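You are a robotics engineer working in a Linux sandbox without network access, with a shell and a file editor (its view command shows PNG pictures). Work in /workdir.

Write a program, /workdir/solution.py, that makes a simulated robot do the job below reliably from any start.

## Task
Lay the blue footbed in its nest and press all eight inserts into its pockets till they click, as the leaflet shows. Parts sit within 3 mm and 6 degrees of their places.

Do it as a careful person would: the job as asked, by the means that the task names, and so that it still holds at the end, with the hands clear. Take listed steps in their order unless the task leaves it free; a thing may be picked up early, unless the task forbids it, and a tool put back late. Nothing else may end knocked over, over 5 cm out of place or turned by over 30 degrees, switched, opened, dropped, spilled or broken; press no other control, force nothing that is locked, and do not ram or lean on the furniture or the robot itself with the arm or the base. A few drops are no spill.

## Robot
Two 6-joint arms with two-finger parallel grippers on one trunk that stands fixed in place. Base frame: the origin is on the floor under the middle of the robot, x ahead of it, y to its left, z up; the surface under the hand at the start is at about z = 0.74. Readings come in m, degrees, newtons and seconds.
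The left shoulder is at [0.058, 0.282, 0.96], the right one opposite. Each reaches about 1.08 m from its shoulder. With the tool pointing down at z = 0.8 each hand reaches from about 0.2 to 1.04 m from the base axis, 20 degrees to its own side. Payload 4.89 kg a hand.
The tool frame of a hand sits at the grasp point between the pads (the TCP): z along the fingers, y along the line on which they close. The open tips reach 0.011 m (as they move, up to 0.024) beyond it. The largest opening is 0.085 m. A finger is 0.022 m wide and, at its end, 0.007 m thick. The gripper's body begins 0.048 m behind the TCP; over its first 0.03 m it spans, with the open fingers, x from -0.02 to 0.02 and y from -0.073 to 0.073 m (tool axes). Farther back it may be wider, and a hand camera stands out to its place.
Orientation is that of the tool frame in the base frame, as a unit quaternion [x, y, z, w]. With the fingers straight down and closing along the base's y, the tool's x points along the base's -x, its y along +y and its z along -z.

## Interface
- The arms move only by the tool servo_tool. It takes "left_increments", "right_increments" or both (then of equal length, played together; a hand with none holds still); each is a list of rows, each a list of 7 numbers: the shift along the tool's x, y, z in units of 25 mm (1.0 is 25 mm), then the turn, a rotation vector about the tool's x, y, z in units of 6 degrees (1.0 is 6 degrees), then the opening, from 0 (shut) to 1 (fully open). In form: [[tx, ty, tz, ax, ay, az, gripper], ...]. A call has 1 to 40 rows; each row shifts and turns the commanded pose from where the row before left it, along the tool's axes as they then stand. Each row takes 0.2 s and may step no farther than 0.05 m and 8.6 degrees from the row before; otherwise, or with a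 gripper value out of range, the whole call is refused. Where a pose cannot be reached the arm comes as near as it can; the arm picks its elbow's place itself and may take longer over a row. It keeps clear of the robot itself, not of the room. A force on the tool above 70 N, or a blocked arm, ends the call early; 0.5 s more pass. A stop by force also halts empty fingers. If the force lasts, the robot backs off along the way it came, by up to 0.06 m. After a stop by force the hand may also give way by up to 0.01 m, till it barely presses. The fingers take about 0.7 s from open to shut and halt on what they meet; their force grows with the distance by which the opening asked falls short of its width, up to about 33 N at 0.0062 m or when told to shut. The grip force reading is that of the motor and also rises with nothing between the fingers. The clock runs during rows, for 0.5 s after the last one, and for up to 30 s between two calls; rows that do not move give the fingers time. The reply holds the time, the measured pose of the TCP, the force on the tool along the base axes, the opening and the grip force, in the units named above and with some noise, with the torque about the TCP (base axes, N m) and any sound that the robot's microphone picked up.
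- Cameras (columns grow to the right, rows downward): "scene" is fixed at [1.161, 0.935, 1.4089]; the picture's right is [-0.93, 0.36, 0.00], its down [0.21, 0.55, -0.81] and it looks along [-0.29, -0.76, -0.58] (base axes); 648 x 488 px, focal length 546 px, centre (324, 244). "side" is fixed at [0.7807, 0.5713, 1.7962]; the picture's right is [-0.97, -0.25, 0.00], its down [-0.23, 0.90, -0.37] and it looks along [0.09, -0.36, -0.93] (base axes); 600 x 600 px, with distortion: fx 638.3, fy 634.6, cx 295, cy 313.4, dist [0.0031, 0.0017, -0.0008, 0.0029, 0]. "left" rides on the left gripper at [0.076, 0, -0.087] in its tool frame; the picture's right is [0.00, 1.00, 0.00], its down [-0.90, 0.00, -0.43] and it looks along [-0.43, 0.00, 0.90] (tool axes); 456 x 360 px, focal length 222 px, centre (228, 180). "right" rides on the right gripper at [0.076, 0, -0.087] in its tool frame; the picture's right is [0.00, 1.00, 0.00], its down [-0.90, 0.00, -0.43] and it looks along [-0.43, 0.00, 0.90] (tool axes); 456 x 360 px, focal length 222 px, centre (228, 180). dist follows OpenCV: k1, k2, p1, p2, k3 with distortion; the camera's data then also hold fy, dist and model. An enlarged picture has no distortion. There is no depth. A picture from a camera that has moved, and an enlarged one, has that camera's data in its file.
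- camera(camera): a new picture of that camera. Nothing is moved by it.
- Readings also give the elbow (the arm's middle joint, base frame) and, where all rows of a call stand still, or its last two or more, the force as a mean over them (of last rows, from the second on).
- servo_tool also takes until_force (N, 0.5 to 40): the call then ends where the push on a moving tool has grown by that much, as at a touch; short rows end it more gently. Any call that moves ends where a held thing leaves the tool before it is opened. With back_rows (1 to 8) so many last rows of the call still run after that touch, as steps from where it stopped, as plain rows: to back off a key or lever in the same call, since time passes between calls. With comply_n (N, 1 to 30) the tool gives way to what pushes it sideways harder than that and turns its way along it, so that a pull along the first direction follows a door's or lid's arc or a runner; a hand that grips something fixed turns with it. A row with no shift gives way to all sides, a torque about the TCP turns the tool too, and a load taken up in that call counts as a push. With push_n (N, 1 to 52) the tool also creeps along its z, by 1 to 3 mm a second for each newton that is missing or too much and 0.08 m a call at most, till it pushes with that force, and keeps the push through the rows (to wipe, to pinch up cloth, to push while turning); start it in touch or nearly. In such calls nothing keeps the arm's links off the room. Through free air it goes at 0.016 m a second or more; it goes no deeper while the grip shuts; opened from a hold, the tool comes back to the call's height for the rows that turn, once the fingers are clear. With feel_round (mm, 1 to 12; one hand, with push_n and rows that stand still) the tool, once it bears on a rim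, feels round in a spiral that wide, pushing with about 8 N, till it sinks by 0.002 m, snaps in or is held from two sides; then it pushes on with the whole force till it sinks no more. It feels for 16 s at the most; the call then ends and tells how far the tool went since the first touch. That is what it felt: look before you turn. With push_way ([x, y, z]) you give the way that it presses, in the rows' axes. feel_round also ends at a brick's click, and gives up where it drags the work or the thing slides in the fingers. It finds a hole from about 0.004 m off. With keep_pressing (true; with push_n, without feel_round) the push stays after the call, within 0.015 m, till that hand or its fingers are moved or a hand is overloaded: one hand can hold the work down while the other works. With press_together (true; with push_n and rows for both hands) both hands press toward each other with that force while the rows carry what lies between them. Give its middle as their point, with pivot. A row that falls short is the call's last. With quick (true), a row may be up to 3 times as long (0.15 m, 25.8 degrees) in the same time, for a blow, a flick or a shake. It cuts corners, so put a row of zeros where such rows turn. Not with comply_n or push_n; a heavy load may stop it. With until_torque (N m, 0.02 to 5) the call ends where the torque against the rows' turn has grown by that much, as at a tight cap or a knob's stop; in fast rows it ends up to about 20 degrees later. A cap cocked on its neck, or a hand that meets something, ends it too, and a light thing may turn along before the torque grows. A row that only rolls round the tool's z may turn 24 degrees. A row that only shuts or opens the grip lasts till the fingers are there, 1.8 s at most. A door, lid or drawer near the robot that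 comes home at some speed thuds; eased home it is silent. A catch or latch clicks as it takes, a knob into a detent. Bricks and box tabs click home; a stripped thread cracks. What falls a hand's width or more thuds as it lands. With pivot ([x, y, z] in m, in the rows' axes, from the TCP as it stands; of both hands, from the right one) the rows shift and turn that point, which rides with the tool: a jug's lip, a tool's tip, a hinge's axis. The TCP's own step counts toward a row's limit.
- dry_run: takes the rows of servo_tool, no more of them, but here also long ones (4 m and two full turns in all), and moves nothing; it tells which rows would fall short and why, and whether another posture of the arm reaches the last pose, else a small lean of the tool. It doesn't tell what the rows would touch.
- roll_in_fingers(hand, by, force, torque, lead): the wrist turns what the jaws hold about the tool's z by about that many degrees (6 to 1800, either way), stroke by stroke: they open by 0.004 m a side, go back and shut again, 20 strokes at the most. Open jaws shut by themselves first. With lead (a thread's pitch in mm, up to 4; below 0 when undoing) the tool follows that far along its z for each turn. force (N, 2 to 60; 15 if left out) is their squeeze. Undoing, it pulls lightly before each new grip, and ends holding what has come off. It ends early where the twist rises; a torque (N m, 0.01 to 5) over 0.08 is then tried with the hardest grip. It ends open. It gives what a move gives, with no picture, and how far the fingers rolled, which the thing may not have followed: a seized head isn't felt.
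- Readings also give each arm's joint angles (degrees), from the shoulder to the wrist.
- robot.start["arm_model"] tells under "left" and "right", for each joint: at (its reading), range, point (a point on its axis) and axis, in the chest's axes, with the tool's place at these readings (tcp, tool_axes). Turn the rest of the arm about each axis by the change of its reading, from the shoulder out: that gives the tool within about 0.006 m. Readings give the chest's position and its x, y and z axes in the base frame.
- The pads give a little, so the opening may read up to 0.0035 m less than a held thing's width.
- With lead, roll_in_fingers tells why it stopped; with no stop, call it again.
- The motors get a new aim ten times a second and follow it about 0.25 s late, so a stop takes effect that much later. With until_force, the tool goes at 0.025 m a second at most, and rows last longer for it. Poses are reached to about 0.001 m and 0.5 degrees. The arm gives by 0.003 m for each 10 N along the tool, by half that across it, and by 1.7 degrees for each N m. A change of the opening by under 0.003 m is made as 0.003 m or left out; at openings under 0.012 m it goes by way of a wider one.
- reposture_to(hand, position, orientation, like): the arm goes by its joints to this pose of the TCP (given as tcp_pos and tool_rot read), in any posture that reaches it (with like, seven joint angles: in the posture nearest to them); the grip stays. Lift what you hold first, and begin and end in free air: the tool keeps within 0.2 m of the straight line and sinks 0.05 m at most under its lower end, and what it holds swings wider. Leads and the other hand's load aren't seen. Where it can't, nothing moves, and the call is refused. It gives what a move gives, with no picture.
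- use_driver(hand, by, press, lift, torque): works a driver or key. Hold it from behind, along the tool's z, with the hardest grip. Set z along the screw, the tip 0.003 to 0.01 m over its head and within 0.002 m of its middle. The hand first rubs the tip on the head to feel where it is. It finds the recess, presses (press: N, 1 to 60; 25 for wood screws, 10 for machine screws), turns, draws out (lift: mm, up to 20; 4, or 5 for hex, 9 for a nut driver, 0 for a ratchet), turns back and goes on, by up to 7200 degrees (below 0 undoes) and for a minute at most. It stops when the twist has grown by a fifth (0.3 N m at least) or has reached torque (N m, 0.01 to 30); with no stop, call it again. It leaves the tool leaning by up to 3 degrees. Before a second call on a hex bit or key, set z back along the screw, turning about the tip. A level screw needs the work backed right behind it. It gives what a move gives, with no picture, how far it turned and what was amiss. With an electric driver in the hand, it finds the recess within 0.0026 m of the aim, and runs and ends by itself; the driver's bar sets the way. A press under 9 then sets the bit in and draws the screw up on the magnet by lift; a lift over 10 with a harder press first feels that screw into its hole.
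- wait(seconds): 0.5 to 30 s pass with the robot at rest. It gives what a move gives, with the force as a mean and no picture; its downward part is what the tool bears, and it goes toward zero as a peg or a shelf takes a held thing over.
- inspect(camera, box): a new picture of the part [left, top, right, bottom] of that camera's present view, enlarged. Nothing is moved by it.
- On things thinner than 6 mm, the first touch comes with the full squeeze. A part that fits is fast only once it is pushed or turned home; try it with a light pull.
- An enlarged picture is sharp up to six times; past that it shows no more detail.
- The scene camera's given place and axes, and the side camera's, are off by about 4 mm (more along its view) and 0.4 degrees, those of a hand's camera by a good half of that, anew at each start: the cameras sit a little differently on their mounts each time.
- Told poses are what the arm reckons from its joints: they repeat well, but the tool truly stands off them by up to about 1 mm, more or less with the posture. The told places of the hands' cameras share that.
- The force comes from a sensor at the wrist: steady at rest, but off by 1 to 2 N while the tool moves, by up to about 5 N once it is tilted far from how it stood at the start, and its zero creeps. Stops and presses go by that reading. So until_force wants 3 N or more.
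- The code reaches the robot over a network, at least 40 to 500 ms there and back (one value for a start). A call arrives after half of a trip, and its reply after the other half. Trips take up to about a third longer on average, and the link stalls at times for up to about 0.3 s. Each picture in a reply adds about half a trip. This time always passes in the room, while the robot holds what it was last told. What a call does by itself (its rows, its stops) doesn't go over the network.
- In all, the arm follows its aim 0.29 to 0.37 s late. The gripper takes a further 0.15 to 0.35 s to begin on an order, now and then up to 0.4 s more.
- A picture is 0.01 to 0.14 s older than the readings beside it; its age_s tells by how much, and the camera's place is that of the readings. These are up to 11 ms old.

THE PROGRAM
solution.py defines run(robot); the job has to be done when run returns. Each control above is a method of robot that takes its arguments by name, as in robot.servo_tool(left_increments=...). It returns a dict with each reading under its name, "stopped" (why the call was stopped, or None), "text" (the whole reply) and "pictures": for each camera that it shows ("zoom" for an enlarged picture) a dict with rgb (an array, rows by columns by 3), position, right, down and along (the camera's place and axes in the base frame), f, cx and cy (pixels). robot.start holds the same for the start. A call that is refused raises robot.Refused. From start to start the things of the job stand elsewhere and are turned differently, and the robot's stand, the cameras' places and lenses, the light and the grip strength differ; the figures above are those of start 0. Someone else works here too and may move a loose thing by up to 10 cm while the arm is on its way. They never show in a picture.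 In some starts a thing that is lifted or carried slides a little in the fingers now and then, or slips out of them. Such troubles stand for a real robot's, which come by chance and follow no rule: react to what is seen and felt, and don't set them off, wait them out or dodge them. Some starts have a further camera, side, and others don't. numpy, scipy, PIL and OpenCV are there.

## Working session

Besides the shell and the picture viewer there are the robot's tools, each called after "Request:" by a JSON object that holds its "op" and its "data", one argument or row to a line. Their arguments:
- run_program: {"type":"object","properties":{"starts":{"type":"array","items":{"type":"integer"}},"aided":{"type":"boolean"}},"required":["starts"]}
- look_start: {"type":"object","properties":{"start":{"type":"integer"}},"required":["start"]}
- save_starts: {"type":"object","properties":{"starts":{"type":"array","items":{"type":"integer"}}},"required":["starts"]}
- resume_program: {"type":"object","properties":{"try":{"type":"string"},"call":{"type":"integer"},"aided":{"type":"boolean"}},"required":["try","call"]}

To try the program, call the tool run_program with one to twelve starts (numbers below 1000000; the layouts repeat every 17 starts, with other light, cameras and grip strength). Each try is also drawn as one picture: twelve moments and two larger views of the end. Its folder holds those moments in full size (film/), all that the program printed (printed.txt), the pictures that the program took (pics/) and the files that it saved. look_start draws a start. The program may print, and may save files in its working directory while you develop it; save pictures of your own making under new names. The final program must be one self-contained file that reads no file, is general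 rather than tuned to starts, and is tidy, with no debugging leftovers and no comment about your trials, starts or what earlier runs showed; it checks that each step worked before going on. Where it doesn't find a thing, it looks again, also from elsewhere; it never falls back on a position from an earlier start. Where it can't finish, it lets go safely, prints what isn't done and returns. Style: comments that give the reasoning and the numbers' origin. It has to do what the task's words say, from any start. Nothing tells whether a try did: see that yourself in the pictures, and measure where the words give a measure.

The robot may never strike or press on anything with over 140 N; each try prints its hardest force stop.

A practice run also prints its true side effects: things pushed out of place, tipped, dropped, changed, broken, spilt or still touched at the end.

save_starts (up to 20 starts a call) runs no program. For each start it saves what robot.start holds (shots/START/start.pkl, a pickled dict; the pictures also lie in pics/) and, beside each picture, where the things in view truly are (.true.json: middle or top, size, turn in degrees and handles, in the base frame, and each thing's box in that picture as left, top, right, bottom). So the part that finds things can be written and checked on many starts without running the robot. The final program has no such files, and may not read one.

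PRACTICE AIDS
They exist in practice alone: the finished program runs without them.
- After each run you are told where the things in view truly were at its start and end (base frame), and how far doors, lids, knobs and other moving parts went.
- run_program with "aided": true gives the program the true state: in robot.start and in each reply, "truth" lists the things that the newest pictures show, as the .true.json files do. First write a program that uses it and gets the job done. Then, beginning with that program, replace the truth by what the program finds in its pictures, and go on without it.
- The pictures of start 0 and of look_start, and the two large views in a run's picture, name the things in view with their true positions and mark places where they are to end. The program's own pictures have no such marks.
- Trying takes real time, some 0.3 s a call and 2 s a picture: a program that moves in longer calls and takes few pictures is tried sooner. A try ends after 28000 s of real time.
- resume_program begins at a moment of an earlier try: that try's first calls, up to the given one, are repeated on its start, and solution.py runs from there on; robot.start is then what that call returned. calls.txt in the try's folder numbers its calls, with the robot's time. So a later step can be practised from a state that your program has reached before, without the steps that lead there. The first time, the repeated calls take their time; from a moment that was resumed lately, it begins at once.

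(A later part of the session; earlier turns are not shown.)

```bash
cd /workdir; cat src/30_arm.py src/40_vision.py
```

```text
# --------------------------------------------------------------------------------------- arm
FULLY_OPEN = 0.085
PAD_HALF_WIDTH = 0.011
FINGER_THICK = 0.007
MOST_STRETCH = 0.811    # the two long links measure 0.817 m together
MOST_ROLL = 170         # the last joint ends at 175 degrees


def tip_reach(opening):
    """How far the fingertips stand beyond the TCP: 11 mm when open, 24 mm when shut.

    The pads swing on 57.5 mm links that stand 37 mm out and 44 mm forward when fully open.
    """
    out = 0.037 - (FULLY_OPEN - opening) / 2
    return 0.011 + np.sqrt(0.0575 ** 2 - out ** 2) - 0.044


def pointing_down(yaw, lean=0.0):
    """Tool axes with the camera behind and the fingers leaning ahead, as seen along `yaw`."""
    return turn(yaw * UP) @ turn([0, -lean, 0]) @ np.diag([-1.0, 1.0, -1.0])


def fingertips_on(point, yaw, lean, opening):
    """The tool's pose with the fingertips on the point; leaning fingers bear on their low edge."""
    R = pointing_down(yaw, lean)
    return Pose(point - R @ [min(lean, 4) * 2.5 * MM, 0, tip_reach(opening)], R)


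def in_fingers(points, opening, margin):
    """Which points (tool frame) lie within `margin` of the fingers or their links."""
    x, y, back = abs(points[..., 0]), abs(points[..., 1]), tip_reach(opening) - points[..., 2]
    outer = opening / 2 + FINGER_THICK + 0.2 * np.maximum(back, 0)
    pads = ((x < PAD_HALF_WIDTH + margin) & (back > -margin)
            & (y > opening / 2 - margin) & (y < outer + margin))
    links = ((x < 0.02 + margin) & (back > 0.036 - margin) & (y < 0.073 + margin)
             & ((y > min(opening / 2, 0.01) - margin) | (points[..., 2] < margin - 0.048)))
    return pads | links


class Arm:
    """Turns poses in the base frame into servo rows, and keeps the newest readings."""

    def __init__(self, robot, side):
        self.robot, self.side = robot, side
        self.sounds = set()         # what the microphone has picked up, until it is dealt with
        self.read(robot.start)
        self.aim = self.pose        # the commanded pose, which the rows build on
        self.jaws = FULLY_OPEN      # the commanded opening
        self.base = np.add(robot.start["chest position"], robot.start["arm_model"][side]["point"][0])

    def read(self, reply):
        def reading(name):
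            return reply[f"{self.side}_{name}"]
        self.pose = Pose(reading("tcp_pos"), Rotation.from_quat(reading("tool_rot")).as_matrix())
        self.opening = reading("opening")
        # Empty fingers read under 1 N unless they are shut on each other.
        self.gripping = reading("grip_force") > 2 and self.opening > 3 * MM
        self.stopped = reply.get("stopped")
        for line in reply["text"].splitlines():
            if line.startswith("heard"):
                self.sounds.update(line.replace(",", " ").split()[1:])

    def heard(self, *sounds):
        """Whether one of the sounds has come since this was last asked."""
        came = self.sounds.intersection(sounds)
        self.sounds -= came
        return bool(came)

    def posture(self, pose):
        """For the left arm: how far the wrist is from the shoulder, and the last joint's angle.

        From the arm's model: the tool is 242 mm long, the wrist 100 mm, and the tool's axis
        passes 134 mm beside the plane of the two long links.
        """
        wrist = pose.t - 0.242 * pose.R[:, 2] - self.base
        swing = heading(wrist) + np.degrees(np.arcsin(0.1341 / max(np.hypot(*wrist[:2]), 0.1341)))
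        link = np.cross(direction(swing + 90), pose.R[:, 2])
        link /= np.linalg.norm(link)
        wrist += 0.1 * link
        return np.hypot(wrist @ direction(swing), wrist[2]), heading(link @ pose.R)

    def reaches(self, pose):
        stretch, roll = self.posture(pose)
        return stretch < MOST_STRETCH and abs(roll) < MOST_ROLL

    def follow(self, poses, **guard):
        """One row to each of the poses. Returns whether all were run."""
        for first in range(0, len(poses), 40):
            path = [self.aim] + poses[first:first + 40]
            steps = [before.inverse() @ after for before, after in zip(path, path[1:])]
            rows = [[*step.t / 0.025, *turn_vector(step.R) / 6, self.jaws / FULLY_OPEN] for step in steps]
            rows = {f"{self.side}_increments": np.array(rows).tolist()}
            self.read(self.robot.servo_tool(**rows, **guard))
            if self.stopped:
                # The commanded pose stays on the path, as far along as the tool got.
                passed = [before.toward(after, share) for before, after in zip(path, path[1:])
                          for share in np.linspace(0, 1, 11)]
                self.aim = min(passed, key=lambda pose: np.linalg.norm(pose.t - self.pose.t))
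                return False
            self.aim = path[-1]
        return True

    def line(self, *goals, step=0.02, **guard):
        """Straight from goal to goal in rows of `step` and 7 degrees, and a row to settle in."""
        poses = []
        for start, goal in zip((self.aim, *goals), goals):
            shift, spin = goal.offset_from(start)
            count = int(max(np.linalg.norm(shift) / step, np.linalg.norm(spin) / 7)) + 1
            poses += [start.toward(goal, (i + 1) / count) for i in range(count)]
        return self.follow(poses + poses[-1:], **guard)

    def feel(self, goal, force=3.0):
        """Goes toward the goal at 10 mm a second. Returns whether it met something."""
        return not self.line(goal, step=2 * MM, until_force=force)

    def trust_reading(self):
        """In free air the tool is where it is commanded, so the reading corrects the books.

        It is taken whole where it is off by more than the arm's 1 mm and 0.5 degrees.
        """
        shift, spin = self.pose.offset_from(self.aim)
        astray = np.linalg.norm(shift) > 1.3 * MM or np.linalg.norm(spin) > 0.7
        self.aim = self.aim.toward(self.pose, 1.0 if astray else 0.3)

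    def set_jaws(self, opening):
        self.jaws = float(np.clip(opening, 0, FULLY_OPEN))
        self.follow([self.aim])


# ------------------------------------------------------------------------------------ vision
def told_camera(picture):
    axes = np.array([picture[name] for name in ("right", "down", "along")]).T
    return Pose(picture["position"], Rotation.from_matrix(axes).as_matrix())


class View:
    """A picture; one of the hand camera also knows the state of the hand."""

    def __init__(self, picture, tool=None, opening=None, lever=None, mount=Pose()):
        self.told = told_camera(picture)
        if tool:
            # The camera's place is taken from the tool's, so that a held part has one and the
            # same place in the hand in every view.
            self.told = Pose(tool.t + self.told.R @ lever, self.told.R)
        self.camera = self.told @ mount
        self.tool, self.opening = tool, opening
        self.f = picture["f"]
        self.centre = np.array([picture["cx"], picture["cy"]]) - 0.5  # pixel centres are whole
        self.rgb = picture["rgb"]
        self.size = np.array(self.rgb.shape[1::-1])
        # The root evens out the contrast of edges in light and in shadow.
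        self.tone = cv2.GaussianBlur(np.sqrt(self.rgb.astype(np.float32) + 8), (0, 0), 0.8)

    def project(self, points):
        seen = self.camera.inverse() @ points
        return self.f * seen[..., :2] / np.maximum(seen[..., 2:], MM) + self.centre

    def on_plane(self, pixels, z):
        """Where the rays through these pixels meet the height z."""
        rays = lift((np.asarray(pixels) - self.centre) / self.f, 1.0) @ self.camera.R.T
        return self.camera.t + rays * (z - self.camera.t[2]) / np.minimum(rays[:, 2:], -0.2)

    def pixel_size(self, point):
        return (self.camera.inverse() @ point)[2] / self.f

    def behind_fingers(self, points, margin):
        """Follows each ray through the slab in which the fingers move."""
        to_tool = self.tool.inverse()
        eye, points = to_tool @ self.camera.t, to_tool @ points
        hidden = np.zeros(points.shape[:-1], bool)
        for x in (0.02, PAD_HALF_WIDTH, 0.0, -PAD_HALF_WIDTH):
            share = (eye[0] - x) / np.maximum(eye[0] - points[..., :1], eye[0] - x)
            hidden |= in_fingers(eye + share * (points - eye), self.opening, margin)
        return hidden

    def shows(self, points, margin, covers=()):
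        """Which points are in the picture, and not behind the fingers or a convex cover."""
        pixels = self.project(points)
        shown = ((pixels > 5) & (pixels < self.size - 6)).all(-1)
        if self.tool:
            shown &= ~self.behind_fingers(points, margin)
        if len(covers):
            mask = np.zeros(self.size[::-1], np.uint8)
            for cover in covers:
                hull = cv2.convexHull(np.int32(np.clip(self.project(cover), -9999, 9999)))
                width = int(2 * margin / self.pixel_size(cover.mean(0)))
                cv2.fillConvexPoly(mask, hull, 1)
                cv2.polylines(mask, [hull], True, 1, int(np.clip(width, 1, 99)))
            column, row = np.int32(np.clip(pixels, 0, self.size - 1)).T
            shown &= mask[row, column] == 0
        return shown

    def find_edges(self, edges, index, reach):
        """Searches across these points of the edges, from the face outward, for the first sharp step.

        The first one is the face's own edge; its side wall and shadow come farther out.
        Returns the indices at which a step was found, its pixels, and the search directions.
        """
        points, normals = edges.points[index], edges.normals[index]
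        pixels = self.project(points)
        along = self.project(points + 0.1 * MM * np.cross(edges.faces[index], normals)) - pixels
        along /= np.linalg.norm(along, axis=1, keepdims=True) + 1e-9
        across = along[:, ::-1] * [1, -1]
        away = self.project(points + 0.1 * MM * normals) - pixels
        across *= np.sign((away * across).sum(1, keepdims=True))
        span = int(np.clip(reach / self.pixel_size(points.mean(0)), 1, 40)) + 2
        steps = np.arange(-span, span + 0.1, 0.5)
        grid = np.float32(pixels[:, None, None] + steps[:, None, None] * across[:, None, None]
                          + np.arange(-2, 3)[:, None] * along[:, None, None])
        profile = cv2.remap(self.tone, grid.reshape(len(pixels), -1, 2), None, cv2.INTER_LINEAR,
                            borderMode=cv2.BORDER_REPLICATE)
        profile = profile.reshape(len(pixels), len(steps), 5, 3).mean(2)
        slope = np.linalg.norm(profile[:, 4:] - profile[:, :-4], axis=2)
        before, middle, after = slope[:, :-2], slope[:, 1:-1], slope[:, 2:]
        floor = 0.35 * np.maximum(slope.max(1, keepdims=True), 1)  # over grain and soft shadows
        peaks = (middle >= before) & (middle > after) & (middle > floor)
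        first = np.arange(len(pixels)), peaks.argmax(1)
        bend = np.minimum(before[first] - 2 * middle[first] + after[first], -1e-6)
        offset = steps[3:-3][first[1]] + 0.25 * (before[first] - after[first]) / bend
        found = peaks.any(1)
        return index[found], (pixels + offset[:, None] * across)[found], across[found]


def within(side, height, tilt, yaw, axes=np.eye(3)):
    """The stiffness that holds a fit within so many millimetres and degrees of its prior.

    `side` and `tilt` may each be a pair, for the first two of the axes.
    """
    spreads = np.r_[MM * np.r_[np.broadcast_to(side, 2), height], np.radians([*np.broadcast_to(tilt, 2), yaw])]
    scaled = np.kron(np.eye(2), axes) / spreads
    return scaled @ scaled.T


def share_of(result):
    return result[-1]


def fit(edges, prior, stiffness, views, reach=4 * MM, covers=()):
    """The pose that lays the edges on the steps in the views, and the share that then agrees.

    The search narrows from `reach` to half a millimetre.
    """
    pose, share = prior, 0.0
    for span in np.repeat(np.geomspace(reach, 0.5 * MM, 4), 2):
        placed, sightings, expected = edges.moved(pose), [], 0
        for view in views:
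            clear = placed.clear_from(view.camera.t, span + MM)
            shown = np.flatnonzero(clear & view.shows(placed.points, 0.6 * MM, covers))
            expected += len(shown)
            if len(shown):
                sightings.append((view, *view.find_edges(placed, shown, span)))
        if expected < 15:
            return pose, 0.0
        for _ in range(3):
            shift, spin = pose.offset_from(prior)
            matrix, pull, agree = stiffness, -stiffness @ np.r_[shift, np.radians(spin)], 0
            for view, index, pixels, across in sightings:
                # A step and the camera span a plane in which the edge's point has to lie.
                level = (across * (pixels - view.centre)).sum(1) / view.f
                planes = np.column_stack([across, -level]) @ view.camera.R.T
                points = pose @ edges.points[index]
                miss = ((points - view.camera.t) * planes).sum(1)
                rates = np.hstack([planes, np.cross(points - pose.t, planes)])
                noise = max(0.25 * MM, 0.7 * view.pixel_size(pose.t))
                # Light shifts a whole stretch of an edge alike, so a dozen points count as one.
                weight = 1 / (1 + (miss / max(span / 3, noise / 2)) ** 2) / (12 * noise ** 2)
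                matrix = matrix + rates.T @ (weight[:, None] * rates)
                pull = pull - rates.T @ (weight * miss)
                agree += np.exp(-0.5 * (miss / noise) ** 2).sum()
            step = np.linalg.solve(matrix, pull)
            pose = Pose(pose.t + step[:3], turn(np.degrees(step[3:])) @ pose.R)
            share = agree / expected
    return pose, share


class Eye:
    """The camera on the working hand."""

    def __init__(self, arm):
        self.arm = arm
        self.mount = Pose()     # from where the camera is said to be to where it is
        picture = arm.robot.start["pictures"][arm.side]
        self.in_tool = arm.pose.inverse() @ told_camera(picture)
        first = self.as_view(picture)
        self.lens = first.f, first.centre, first.size

    def as_view(self, picture):
        return View(picture, self.arm.pose, self.arm.opening, self.in_tool.t @ self.in_tool.R, self.mount)

    def wide(self):
        return self.as_view(self.arm.robot.camera(camera=self.arm.side)["pictures"][self.arm.side])

    def close(self, point, radius):
        """An enlarged picture of a ball round the point."""
        f, centre, size = self.lens
        seen = (self.arm.pose @ self.in_tool @ self.mount).inverse() @ point
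        half = size / 2 * np.clip(2 * f * radius / seen[2] / size[1], 1 / 6, 1)
        middle = np.clip(f * seen[:2] / seen[2] + centre, half, size - half)
        box = [float(value) for value in (*(middle - half), *(middle + half))]
        return self.as_view(self.arm.robot.inspect(camera=self.arm.side, box=box)["pictures"]["zoom"])

    def calibrate(self, views, edges, pose):
        """Finds the mount from views of one level face, taken with the hand turned differently.

        The face's height is known by touch. The mount is said to be off by about 2.5 mm and
        0.25 degrees, which serves as the prior. Returns the face's pose.
        """
        def arrange(x):
            mount = Pose(x[:3] * MM, turn(x[3:6]))
            for view in views:
                view.camera = view.told @ mount
            return mount, Pose.flat(pose.t + [x[6] * MM, x[7] * MM, 0], pose.yaw + x[8])

        def misses(x):
            face = arrange(x)[1]
            return np.concatenate(
                [((view.project(face @ edges.points[index]) - pixels) * across).sum(1)
                 * view.pixel_size(face.t) / MM for view, index, pixels, across in sightings]
                + [x[:3] / 2.5 * 0.3, x[3:6] / 0.25 * 0.3])

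        x = np.zeros(9)
        for span in (8, 5, 3, 1.5, 1):
            placed = edges.moved(arrange(x)[1])
            sightings = [(view, *view.find_edges(placed, np.flatnonzero(view.shows(placed.points, 3 * MM)), span * MM))
                         for view in views]
            x = least_squares(misses, x, loss="cauchy", f_scale=span / 3).x
        self.mount, face = arrange(x)
        return face
```

```bash
cd /workdir; cat src/50_search.py src/60_plan.py
```

```text
# ------------------------------------------------------------------------------------ search
# Colours as (log R/G, log B/G), which light and shade hardly change. They were read off the
# hand camera's pictures, and are used after the cast has been taken off at the table's wood.
COLOURS = {
    "blue": (-0.36, 0.39), "purple": (0.35, 0.48), "pink": (0.49, 0.09), "red": (0.97, -0.14),
    "orange": (0.58, -0.65), "yellow": (0.22, -1.07), "green": (-0.43, -0.75),
    "mat": (-0.30, -0.18), "white": (0.04, -0.07), "beige": (0.14, -0.27), "wood": (0.27, -0.36),
}


def chroma(rgb):
    logs = np.log(cv2.GaussianBlur(np.float32(rgb), (0, 0), 0.7) + 3)
    return logs[..., ::2] - logs[..., 1:2]


def colour_cast(views):
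    """By how much the wood, which fills most of a survey, is off its usual colour."""
    offs = np.vstack([chroma(view.rgb)[view.rgb.max(2) > 40] for view in views]) - COLOURS["wood"]
    cast = np.zeros(2)
    for _ in range(4):
        cast = np.median(offs[np.linalg.norm(offs - cast, axis=1) < 0.2], axis=0)
    return np.float32(cast)


class TopView:
    """A square piece of a view, redrawn from straight above at the height of its middle."""

    def __init__(self, view, middle, half, cell, cast):
        self.middle, self.cell, self.half = np.array(middle), cell, int(half / cell)
        rows, columns = np.indices((2 * self.half + 1,) * 2)
        self.points = self.point(columns, rows)
        self.valid = view.shows(self.points, 2 * MM)
        blur = max(0.3, 0.4 * cell / view.pixel_size(self.middle))
        self.rgb = cv2.remap(cv2.GaussianBlur(np.float32(view.rgb), (0, 0), blur),
                             np.float32(view.project(self.points)), None, cv2.INTER_LINEAR)
        offs = (chroma(self.rgb) - cast)[:, :, None] - np.float32(list(COLOURS.values()))
        closeness = -(offs ** 2).sum(-1) / (2 * 0.12 ** 2)
        odds = np.exp(closeness - closeness.max(-1, keepdims=True))
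        odds *= self.valid[..., None] / odds.sum(-1, keepdims=True)
        self.colour = dict(zip(COLOURS, np.moveaxis(odds, -1, 0)))
        self.colour["not blue"] = 1 - self.colour["blue"]
        # Edge directions as doubled angles, so that it doesn't matter which side is lighter.
        tone = cv2.GaussianBlur(np.sqrt(self.rgb + 8), (0, 0), 0.8)
        dx, dy = cv2.Sobel(tone, -1, 1, 0) / 8, cv2.Sobel(tone, -1, 0, 1) / 8
        gain = self.valid / ((dx ** 2 + dy ** 2).sum(-1) + 0.2 ** 2)
        self.grain = np.dstack([(dx ** 2 - dy ** 2).sum(-1) * gain, 2 * (dx * dy).sum(-1) * gain])

    def point(self, column, row):
        return self.middle + self.cell * np.stack([column - self.half, row - self.half, 0 * row], -1)

    def stencil(self, part, yaw):
        """Rewards the colour inside the outline, its lack just outside, and edges along it."""
        band = max(2, int(5 * MM / self.cell))
        half = int(part.radius / self.cell) + band + 2
        spin = turn(yaw * UP)[:2, :2]
        inside = np.zeros((2 * half + 1,) * 2, np.uint8)
        loops = [np.int32(16 * (loop @ spin.T / self.cell + half)) for loop in (part.outline, *part.holes)]
        cv2.fillPoly(inside, loops, 1, shift=4)
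        around = cv2.dilate(inside, cv2.getStructuringElement(cv2.MORPH_ELLIPSE, (2 * band + 1,) * 2)) - inside
        stencil = np.zeros(inside.shape + (3,), np.float32)
        stencil[..., 0] = inside / inside.sum() - around / around.sum()
        column, row = np.int32(np.round(part.edges.points[:, :2] @ spin.T / self.cell + half)).T
        x, y = spin @ part.edges.normals[:, :2].T
        np.add.at(stencil, (row, column), np.column_stack([0 * x, x * x - y * y, 2 * x * y]) / len(x))
        return stencil

    def search(self, part, step, count=3, apart=None, pull=0.0):
        """The best places for a part, as (score, pose); a perfect match scores 2.

        A place within the outline of a better one doesn't count, unless it is turned `apart`.
        Each metre from the middle costs `pull` in the ranking.
        """
        image = np.float32(np.dstack([self.colour[part.colour], self.grain]))
        yaws = np.arange(0, 360 / len(part.twins), step) if part.twins else np.zeros(1)
        scores = []
        for yaw in yaws:
            stencil = self.stencil(part, yaw)
            padded = cv2.copyMakeBorder(image, *[len(stencil) // 2] * 4, cv2.BORDER_CONSTANT)
            scores.append(cv2.matchTemplate(padded, stencil, cv2.TM_CCORR))
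        scores, found = np.array(scores), []
        handicap = pull * np.linalg.norm(self.points - self.middle, axis=-1)
        for _ in range(count):
            index, row, column = np.unravel_index((scores - handicap).argmax(), scores.shape)
            pose = Pose.flat(self.point(column, row), yaws[index])
            found.append((float(scores[index, row, column]), pose))
            outline = (pose @ lift(part.outline) - self.middle)[:, :2] / self.cell + self.half
            covered = cv2.fillPoly(np.zeros(self.valid.shape, np.uint8), [np.int32(outline.round())], 1)
            alike = abs(wrap(yaws - yaws[index])) < (apart or 360)
            scores[alike[:, None, None] & (covered > 0)] = -1
        return found


def best_places(views, part, z, cast, count=3):
    """Where in these wide views the part most likely lies, best first, as (score, pose)."""
    large = part.radius > 0.05
    found = []
    for view in views:
        middle = view.on_plane([view.size * [0.5, 0.42]], z)[0]
        span = 1.05 * (view.camera.t[2] - z)
        cell = min(span / 110 if large else span / 170, 4 * MM)
        found += TopView(view, middle, span, cell, cast).search(part, 4 if large else 18, count)
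    return sorted(found, key=lambda hit: -hit[0])


def crossing(rays):
    """The point nearest to lines given as (origin, a second point)."""
    matrix, pull = np.zeros((3, 3)), np.zeros(3)
    for origin, through in rays:
        way = (through - origin) / np.linalg.norm(through - origin)
        across = np.eye(3) - np.outer(way, way)
        matrix, pull = matrix + across, pull + across @ origin
    return np.linalg.solve(matrix + 1e-6 * np.eye(3), pull + 1e-6 * rays[0][1])


def exact_pose(part, edges, views, near, cast):
    """The full pose of a part from views taken from different sides, and its share.

    It may lean on something, so the fit is begun level and then tilted, at the likeliest yaws.
    """
    cell = max(0.7 * MM, part.radius / 60)
    found = [TopView(view, near, part.radius + 0.02, cell, cast).search(part, 5, 3, apart=20, pull=25)
             for view in views]
    middle = crossing([(view.camera.t, hits[0][1].t) for view, hits in zip(views, found)])
    if np.linalg.norm(middle - near) > 0.03 or min(hits[0][0] for hits in found) < 0.6:
        return Pose(near), 0.0
    yaws = [pose.yaw for score, pose in found[0] if score > 0.7 * found[0][0][0]] if part.twins else [0]
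    stiffness = within(10, 5, 15, 20 if part.twins else 0.1)
    best = Pose(near), 0.0
    for slope in {PLUG_PART: (0, 18, 36, 60, 90), FOOTBED: (0, 5)}.get(part, (0, 18)):
        sides = range(0, 360, 45) if slope else [0]
        # The match may have caught the top face, or the whole body with its side wall.
        for yaw, side, height in itertools.product(yaws, sides, (0, part.thick / 2)):
            start = Pose(middle, turn(slope * direction(side)) @ turn(yaw * UP)) @ Pose(height * UP)
            if all((view.camera.t - start.t) @ start.R[:, 2] > 0.03 for view in views):
                result = fit(edges, start, stiffness, views, max(3.5 * MM, 3 * cell))
                best = max(best, result, key=share_of)
        if best[1] > 0.8:
            break
    return best


def find_patch(views, colour, z, cast):
    """Points on the rim of the largest patch of that colour, if it is larger than any insert."""
    largest, rim = 150, np.zeros((0, 3))    # cells of 5 mm; the largest insert covers 85
    for view in views:
        top = TopView(view, view.on_plane([view.size / 2], z)[0], 0.45, 5 * MM, cast)
        mask = cv2.morphologyEx(np.uint8(top.colour[colour] > 0.7), cv2.MORPH_OPEN, np.ones((5, 5)))
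        for patch in cv2.findContours(mask, cv2.RETR_EXTERNAL, cv2.CHAIN_APPROX_SIMPLE)[0]:
            if cv2.contourArea(patch) > largest:
                largest, rim = cv2.contourArea(patch), top.point(*cv2.convexHull(patch)[:, 0].T)
    return rim


def find_leaflet(views, table):
    """Tries all places on the table for a sheet that is whiter just inside its rim than outside.

    Returns its pose, and the share of its rim that agrees.
    """
    rim, normals = LEAFLET.edges.points[::12], LEAFLET.edges.normals[::12]
    probes = np.array([rim - 15 * MM * normals, rim + 15 * MM * normals])
    places = lift(np.mgrid[0.4:1.5:0.012, -0.7:0.9:0.012].reshape(2, -1).T, table)
    whiteness = []
    for view in views:
        # The weakest colour channel is high only on white; closing wipes out the print.
        white = cv2.morphologyEx(view.rgb.min(2), cv2.MORPH_CLOSE, np.ones((5, 5)))
        rays = view.on_plane(np.indices(view.size).reshape(2, -1).T, table)
        shown = view.shows(rays, 3 * MM).reshape(view.size).T
        whiteness.append(np.where(shown, np.log(white + 10.0), np.nan).astype(np.float32))
    candidates = []
    for yaw in range(-180, 1, 4):   # it faces the robot's side of the table
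        points = np.float32(places[:, None, None] + Pose.flat([0, 0, 0], yaw) @ LEAFLET_LEAN @ probes)
        score = 0
        for view, white in zip(views, whiteness):
            pixels = np.float32(view.project(points)).reshape(len(places), -1, 2)
            seen = cv2.remap(white, pixels, None, cv2.INTER_NEAREST, borderValue=np.nan)
            step = seen[:, :len(rim)] - seen[:, len(rim):]
            score = score + np.nansum(np.clip(step / 0.3, -1, 1) - 0.3, axis=1)
        candidates.append((score.max(), Pose.flat(places[score.argmax()], yaw) @ LEAFLET_LEAN))
    # The print makes edges inside the sheet, so the search runs from outside inward.
    edges = LEAFLET.edges._replace(normals=-LEAFLET.edges.normals)
    return max((fit(edges, pose, within(20, 2, 0.5, 3), views, 15 * MM)
                for _, pose in sorted(candidates, key=lambda hit: -hit[0])[:3]), key=share_of)


# ---------------------------------------------------------------------------------- planning
WIDE_GAP = 0.02     # gaps wider than this are all the same
MOST_TILT = 35      # degrees; beyond that the camera's bracket comes down to the table


class Solid:
    """The convex hull of a part, as something that is in the hand's way."""
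    FACES = np.array([direction(angle) for angle in range(0, 360, 15)] + [UP, -UP])

    def __init__(self, part, pose, margin=0.0):
        self.to_own = pose.inverse()
        self.limits = (part.corners @ self.FACES.T).max(0) + margin
        self.middle = pose.t
        self.radius = np.hypot(part.radius, part.thick) + margin + WIDE_GAP

    def gap(self, points):
        near = points[((points - self.middle) ** 2).sum(1) < self.radius ** 2]
        return self.distances(near).max(1).min(initial=WIDE_GAP)

    def distances(self, points):
        return (self.to_own @ points) @ self.FACES.T - self.limits

    def side_toward(self, point):
        """The outward direction of the side that faces the point."""
        return self.FACES[self.distances(point)[:-2].argmax()] @ self.to_own.R


def grid(*ranges):
    return np.array(list(itertools.product(*ranges)))


@functools.lru_cache(maxsize=None)
def hand_points(*openings):
    """Points on the hand in the tool frame, with the fingers at each of these openings."""
    points = [grid(np.linspace(-0.1, 0.1, 9), (-0.025, 0.025), (-0.075, -0.13)),    # camera, bracket
              grid((-0.06, 0, 0.06), (-0.06, 0, 0.06), (-0.14, -0.22, -0.3))]       # wrist
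    for opening in openings:
        x, side, out, back = grid(np.linspace(-1, 1, 7), (-1, 1), (0, 0.5, 1), (0, 0.004, 0.01, 0.02)).T
        y = side * (opening / 2 + out * (FINGER_THICK + 0.2 * back))
        points.append(np.column_stack([x * PAD_HALF_WIDTH, y, tip_reach(opening) - back]))
        points.append(grid((-0.02, 0.02), np.linspace(-0.073, 0.073, 7), (tip_reach(opening) - 0.04, -0.07)))
    return np.vstack(points)


class Grip:
    """A way to pinch a part.

    `place` lies on the top face midway between the pads, with y along the closing line. The
    tips go `bite` down the sides, which leaves the lower half free to enter a pocket. A
    squeeze of 5 mm gives 8 to 15 N, and keeps the soft parts nearly in shape. Before the fingers
    close, the hand is told to go `dig` farther down, against what lies round the part.
    """

    def __init__(self, place, width, flaw=0.0, bite=4.5 * MM, squeeze=5 * MM, spare=5 * MM, dig=0.0):
        self.place, self.width, self.flaw, self.bite, self.dig = place, width, flaw, bite, dig
        self.shut = max(width - squeeze, 0.0)
        self.open = min(width + 2 * spare, FULLY_OPEN)
        self.loose = min(width + spare, FULLY_OPEN)

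    def hold(self, yaw, lean):
        """The tool in the part's frame. It leans about the closing line, so the pads stay flat
        on the part; the more it leans, the more it grips with the pads' low corners."""
        R = pointing_down(yaw, lean)
        on_pad = [8 * MM * np.clip(lean / 25, -1, 1), 0, tip_reach(self.width - 2 * MM)]
        return self.place @ Pose(-self.bite * UP - R @ on_pad, R)


def pinch(part, x, y, yaw, **details):
    """The grip with the pads' middle near (x, y) mm and their faces along `yaw`."""
    place = Pose.flat([x * MM, y * MM, 0], yaw)
    along, across, _ = (place.inverse() @ lift(part.outline)).T
    across = across[abs(along) < PAD_HALF_WIDTH]
    return Grip(place @ Pose([0, (across.min() + across.max()) / 2, 0]), np.ptp(across), **details)


def pinches(part, *places):
    return [pinch(part, x, y, yaw, flaw=flaw) for x, y, yaw, flaw in places]


def rim_grip(angle):
    """On the wall round the footbed's heel pocket, with one finger in the pocket."""
    heel = SLOTS[0].place.t * [1, 1, 0]
    inner = RING_PART.radius + PLAY
    around = lift(SOLE) - heel
    beside = abs(around @ direction(angle + 90)) < 4 * MM
    outer = (around[beside] @ direction(angle)).max()
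    place = Pose.flat(heel + (inner + outer) / 2 * direction(angle), angle - 90)
    return Grip(place, outer - inner, 2.0, bite=4.7 * MM, squeeze=FULLY_OPEN, spare=7.5 * MM)


# The footbed fits the jaws only at its waist, 75 mm wide. Far off, where the hand has to point
# outward, it is taken by the rim; that grip is too loose to aim by, so it only brings it nearer.
RIM_GRIPS = [rim_grip(angle) for angle in range(90, 271, 10)]
ALL_ROUND = [(0, 0, yaw, 0) for yaw in range(0, 180, 15)]
# Places where two sides face each other; sides that aren't parallel count as a flaw.
GRIPS = {
    FOOTBED: [pinch(FOOTBED, -30, 0, -6, bite=5.5 * MM, squeeze=15 * MM, spare=10 * MM)],
    RING_PART: pinches(RING_PART, *ALL_ROUND),
    PLUG_PART: pinches(PLUG_PART, *ALL_ROUND),
    RIB_PART: pinches(RIB_PART, (0, 0, 90, 0), (0, 0, 0, 0), (12, 0, 0, 1), (-12, 0, 0, 1)),
    RIB_ON_SIDE: pinches(RIB_ON_SIDE, (0, 0, 90, 0)),
    YELLOW_PART: pinches(YELLOW_PART, (0, 0, 90, 0), (0, 0, 0, 0)),
    GREEN_PART: pinches(GREEN_PART, (0, 0, 90, 0), (6, 0, 5, 2)),
    PINK_PART: pinches(PINK_PART, (0, 10, 90, 0), (-11, 2, 25, 4)),
    PURPLE_PART: pinches(PURPLE_PART, (0, -8, 90, 0), (-12, -1, 160, 4)),
}
# In a pocket an insert stands only 3 mm out. The tips get hold of that only if they are pressed on
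# the footbed close beside it; the 7 mm that the arm then gives make about 8 N.
POCKET_GRIPS = {
    part: [Grip(grip.place, grip.width, grip.flaw + 10, 2 * MM, 8 * MM, 2.5 * MM, dig=8 * MM) for grip in grips]
    for part, grips in GRIPS.items()}


class Plan:
    """How to take a part and where to put it down."""

    def __init__(self, cost, grip, hold, goal):
        self.cost, self.grip, self.hold, self.goal = cost, grip, hold, goal


class Room:
    """What stands on the table, and which poses of the hand it leaves free."""

    def __init__(self, arm, table):
        self.arm, self.table = arm, table
        self.table_yaw = 0.0
        self.ground = np.zeros((0, 3))  # points known to be on the table
        self.solids = {}                # lists of them, by name

    def gap(self, points):
        solids = itertools.chain(*self.solids.values())
        return min([points[:, 2].min() - self.table] + [solid.gap(points) for solid in solids])

    def clear_of_leaflet(self, points):
        return all(solid.gap(points) > 10 * MM for solid in self.solids.get("leaflet", ()))

    def allows(self, pose):
        return self.arm.reaches(pose) and self.clear_of_leaflet(pose @ hand_points(FULLY_OPEN))

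    def trouble(self, tool, *openings):
        """What speaks against a working pose: narrow gaps, a slanted hand, a nearly straight arm."""
        if tool.tilt > MOST_TILT or not (self.arm.reaches(tool) and self.arm.reaches(tool.raised(0.03))):
            return np.inf
        gap = self.gap(tool @ hand_points(*openings)) / MM
        stretch = max(self.arm.posture(tool)[0] - 0.795, 0) / MM
        return 6 / (min(gap, 5) + 0.5) + tool.tilt / 20 + stretch / 10 if gap > 0 else np.inf

    def plan(self, pose, grips, goals, shunned=()):
        """The cheapest way to bring a part from the pose to one of the goals, or None.

        Goals come with a cost each. Holds near the shunned ones have failed before.
        """
        takes = []
        for grip, yaw, lean in itertools.product(grips, (0, 180), range(-32, 33, 4)):
            hold = grip.hold(yaw, lean)
            tool = pose @ hold
            cost = grip.flaw + abs(lean) / 20 + self.trouble(tool, grip.open, grip.width)
            cost += 3 * sum(abs(tool.R[:, 1] @ other.R[:, 1]) > 0.95 for other in shunned)
            takes.append((cost, grip, hold))
        best = Plan(np.inf, None, None, None)
        for cost, grip, hold in sorted(takes, key=lambda take: take[0]):
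            for extra, goal in goals:
                if cost + extra + 1 < best.cost:    # no working pose costs less than 1
                    lay = goal @ hold
                    swing = abs(self.arm.posture(lay)[1] - self.arm.posture(pose @ hold)[1])
                    total = cost + extra + swing / 200 + self.trouble(lay, grip.loose, grip.width)
                    if total < best.cost:
                        best = Plan(total, grip, hold, goal)
        return best if best.grip else None

    def on_table(self, points):
        """A rectangle along the table's sides round all that stands on it is table, too."""
        ways = np.array([direction(self.table_yaw + 90 * i) for i in range(4)]).T
        return (points @ ways <= (self.ground @ ways).max(0)).all(-1)

    def free_places(self, part, pose):
        """Level poses on the bare table with their costs, the nearest first.

        The upright hand reaches about 0.9 m from the shoulder; places beyond 0.8 m cost more.
        """
        spots = lift(grid(np.arange(0.3, 1.1, 0.02), np.arange(-0.4, 0.9, 0.02)), self.table + part.thick)
        far = np.linalg.norm((spots - self.arm.base)[:, :2], axis=1)
        costs = 10 * np.linalg.norm(spots - pose.t, axis=1) + 20 * np.maximum(far - 0.8, 0)
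        places = [(cost + abs(spin) / 90, spot, spin) for spin in range(-180, 180, 15)
                  for cost, spot, good in zip(costs, spots, self.on_table(spots) & (far < 0.92)) if good]
        rim = resample(part.outline + 0.01 * outward(part.outline), 8 * MM)
        middle = lift(np.vstack([0.7 * rim, 0.4 * rim]), -part.thick / 2)   # the rim may overhang
        face = np.vstack([middle, lift(rim, -part.thick / 2)])
        solids = list(itertools.chain(*self.solids.values()))
        for cost, spot, spin in sorted(places, key=lambda place: place[0]):
            place = Pose.flat(spot, pose.yaw + spin)
            points = place @ face
            if self.on_table(place @ middle).all() and all(solid.gap(points) > 8 * MM for solid in solids):
                yield cost, place
```

```bash
cd /workdir; cat src/70_hand.py
```

```text
# ---------------------------------------------------------------------------------- handling
CRUISE = 0.04   # over the table: the tallest things on it, a seated plug or a leaning rib, reach 0.03


class Setback(Exception):
    """A step didn't work out; it is begun again from a fresh look."""


class Hand:
    """Moves the left hand about the room, takes parts and puts them down."""

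    def __init__(self, arm, eye, room):
        self.arm, self.eye, self.room = arm, eye, room
        self.part = self.grip = None    # the load
        self.held = self.origin = None  # its pose in the tool frame, and where it was taken

    def points(self):
        points = hand_points(self.arm.jaws)
        return np.vstack([points, self.held @ self.part.corners]) if self.part else points

    def aloft(self, pose):
        """The pose, raised if need be until the hand and its load pass over everything."""
        return pose.raised(max(0.0, self.room.table + CRUISE - (pose @ self.points())[:, 2].min()))

    def within_bounds(self, pose):
        """The pose, drawn toward the shoulder until it is in reach and clear of the leaflet."""
        pose = self.aloft(pose)
        for _ in range(50):
            if self.arm.posture(pose)[0] < MOST_STRETCH and self.room.clear_of_leaflet(pose @ self.points()):
                break
            pose = pose.shifted(5 * MM * direction(heading(self.arm.base - pose.t)))
        return pose

    def move(self, *goals, step=0.02):
        if not self.arm.line(*goals, step=step):
            raise Setback(f"the move was cut short ({self.arm.stopped})")

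    def travel(self, goal):
        """Up, and across to above the goal; the wrist turns the way that its last joint allows."""
        arm = self.arm
        start, end = self.aloft(arm.aim), self.aloft(goal)
        roll = arm.posture(end)[1] - arm.posture(start)[1]
        spin = roll + wrap(end.yaw - start.yaw - roll)
        unspun = Pose(end.t, turn(-spin * UP) @ end.R)
        step = 0.03 if self.part else 0.045
        count = int(max(np.linalg.norm(end.t - start.t) / (0.9 * step), abs(spin) / 6.5)) + 1
        # Standing for a row at the top keeps the lagging arm from cutting the corner.
        way = [start, start] if start.t[2] > arm.aim.t[2] + MM else []
        for share in np.arange(1, count) / count:
            pose = start.toward(unspun, share)
            way.append(self.within_bounds(Pose(pose.t, turn(share * spin * UP) @ pose.R)))
        self.move(*way, end, step=step)
        arm.trust_reading()
        if np.linalg.norm(arm.pose.t - end.t) > 2 * MM:
            self.move(end)
        if self.part:
            self.check_load()

    def look_from(self, point, distance, side):
        """Brings the camera to that distance from the point, turned by `side` degrees round it.

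        Far points are looked at with the hand leaning outward, which reaches farther.
        """
        yaw = heading(point - self.arm.base) + 8 + side
        for lean in range(0, 36, 5):
            R = pointing_down(yaw, lean)
            camera = Pose(R=R) @ self.eye.in_tool
            pose = Pose(point - distance * camera.R[:, 2] - camera.t, R)
            if self.room.allows(pose):
                break
        self.arm.jaws = FULLY_OPEN
        self.travel(self.within_bounds(pose))

    def picture(self, part, pose, margin=0.015):
        return self.eye.wide() if part.radius > 0.1 else self.eye.close(pose.t, part.radius + margin)

    def take(self, part, pose, plan):
        """Takes the part, after a last look from just above it: it may have been moved."""
        arm, grip = self.arm, plan.grip
        arm.jaws = grip.open
        self.travel(pose @ Pose(0.025 * UP) @ plan.hold)
        view = self.picture(part, pose)
        for edges in (part.all_edges, part.edges):  # a pocket hides the foot
            seen, share = fit(edges, pose, within(3, 0.2, 0.2, 3 if part.twins else 0.01), [view], 3 * MM)
            if share > 0.55:
                break
        if share < 0.5:
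            raise Setback("it is no longer where it was seen")
        tool = seen @ plan.hold
        self.move(seen @ Pose(0.012 * UP) @ plan.hold)
        if arm.feel(tool, force=4) and np.linalg.norm(arm.pose.t - tool.t) > 1.5 * MM:
            raise Setback("a finger met something on the way down")
        if grip.dig:
            self.move(tool.raised(-grip.dig), step=2 * MM)
        arm.set_jaws(grip.shut)
        if not arm.gripping:
            arm.set_jaws(grip.open)
            raise Setback("the fingers closed on nothing")
        # Closing centres the part between the pads.
        held = arm.pose.inverse() @ seen
        self.part, self.grip, self.origin = part, grip, seen
        self.held = held.shifted([0, -(held @ grip.place.t)[1], 0])
        self.move(self.aloft(arm.aim), step=0.008)
        self.check_load()

    def check_load(self):
        if not self.arm.gripping:
            raise Setback("it slipped out of the fingers")

    def measure_load(self, view):
        """Updates the load's pose in the fingers, and returns its corners in the room.

        It is squashed to about the opening. The pads keep it centred and square between them,
        but it may have slid along them or swung about the closing line: a little, or else a lot.
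        """
        part, to_part = self.part, self.held.inverse()
        scales = np.unique(np.minimum((self.arm.opening + MM * np.arange(-1.5, 3)) / self.grip.width, 1))
        shapes = [part.all_edges.squashed(to_part.t, to_part.R[:, 1], scale) for scale in scales]
        expected = view.tool @ self.held
        axes, yaw = expected.R @ self.grip.place.R, 2 if part.twins else 0.01
        little = within((2, 0.4), 0.3, (0.5, 1.5), yaw, axes)
        much = within((6, 0.6), 2, (2, 10), 3 * yaw, axes)

        def best(stiffness, *searches):
            return max((fit(shape, expected.raised(-down * MM), stiffness, [view], reach * MM)
                        for shape in shapes for down, reach in searches), key=share_of)

        # A search that is longer than the side wall looks may take its foot for the top edge, so
        # short ones are tried too. One view tells depth poorly: a large slide has to fit clearly better.
        kept, slid = best(little, (0, 1.2), (0, 3)), best(much, (0, 3), (0, 8), (3, 1.2))
        pose, share = slid if share_of(slid) > share_of(kept) + 0.1 else kept
        if share < 0.45:
            raise Setback("its place in the fingers can't be made out")
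        self.held = view.tool.inverse() @ pose
        return pose @ part.corners

    def tool_for(self, goal):
        return goal @ self.held.inverse()

    def lower(self, goal):
        """Lowers the load to the goal, feeling for the last part. Returns by how much it fell short."""
        tool = self.tool_for(goal)
        self.move(tool.raised(0.012))
        self.arm.feel(tool)
        self.check_load()
        return (self.arm.pose @ self.held).t[2] - goal.t[2]

    def let_go(self):
        """Opens a little, so as not to brush the neighbours, and rises. Returns the part's pose."""
        pose = self.arm.pose @ self.held
        self.arm.set_jaws(self.grip.loose)
        self.part = None
        self.move(self.aloft(self.arm.aim.raised(0.02)))
        return pose

    def set_down(self, goal):
        self.travel(self.tool_for(goal))
        self.lower(goal.raised(-MM))
        return self.let_go()

    def touch(self, points):
        """Comes down with shut fingers on one of the points, as upright as it can. Returns the height felt."""
        self.arm.jaws = 0.0
        tools = [fingertips_on(point, heading(point - self.arm.base), lean, 0.0)
                 for lean in range(0, 30, 2) for point in points]
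        tool = next(filter(self.room.allows, tools), tools[-1])
        self.travel(tool)
        self.move(tool.raised(0.012))
        if not self.arm.feel(tool.raised(-0.012)):
            raise Setback("there was nothing to touch")
        return points[0][2] + self.arm.pose.t[2] - tool.t[2]
```

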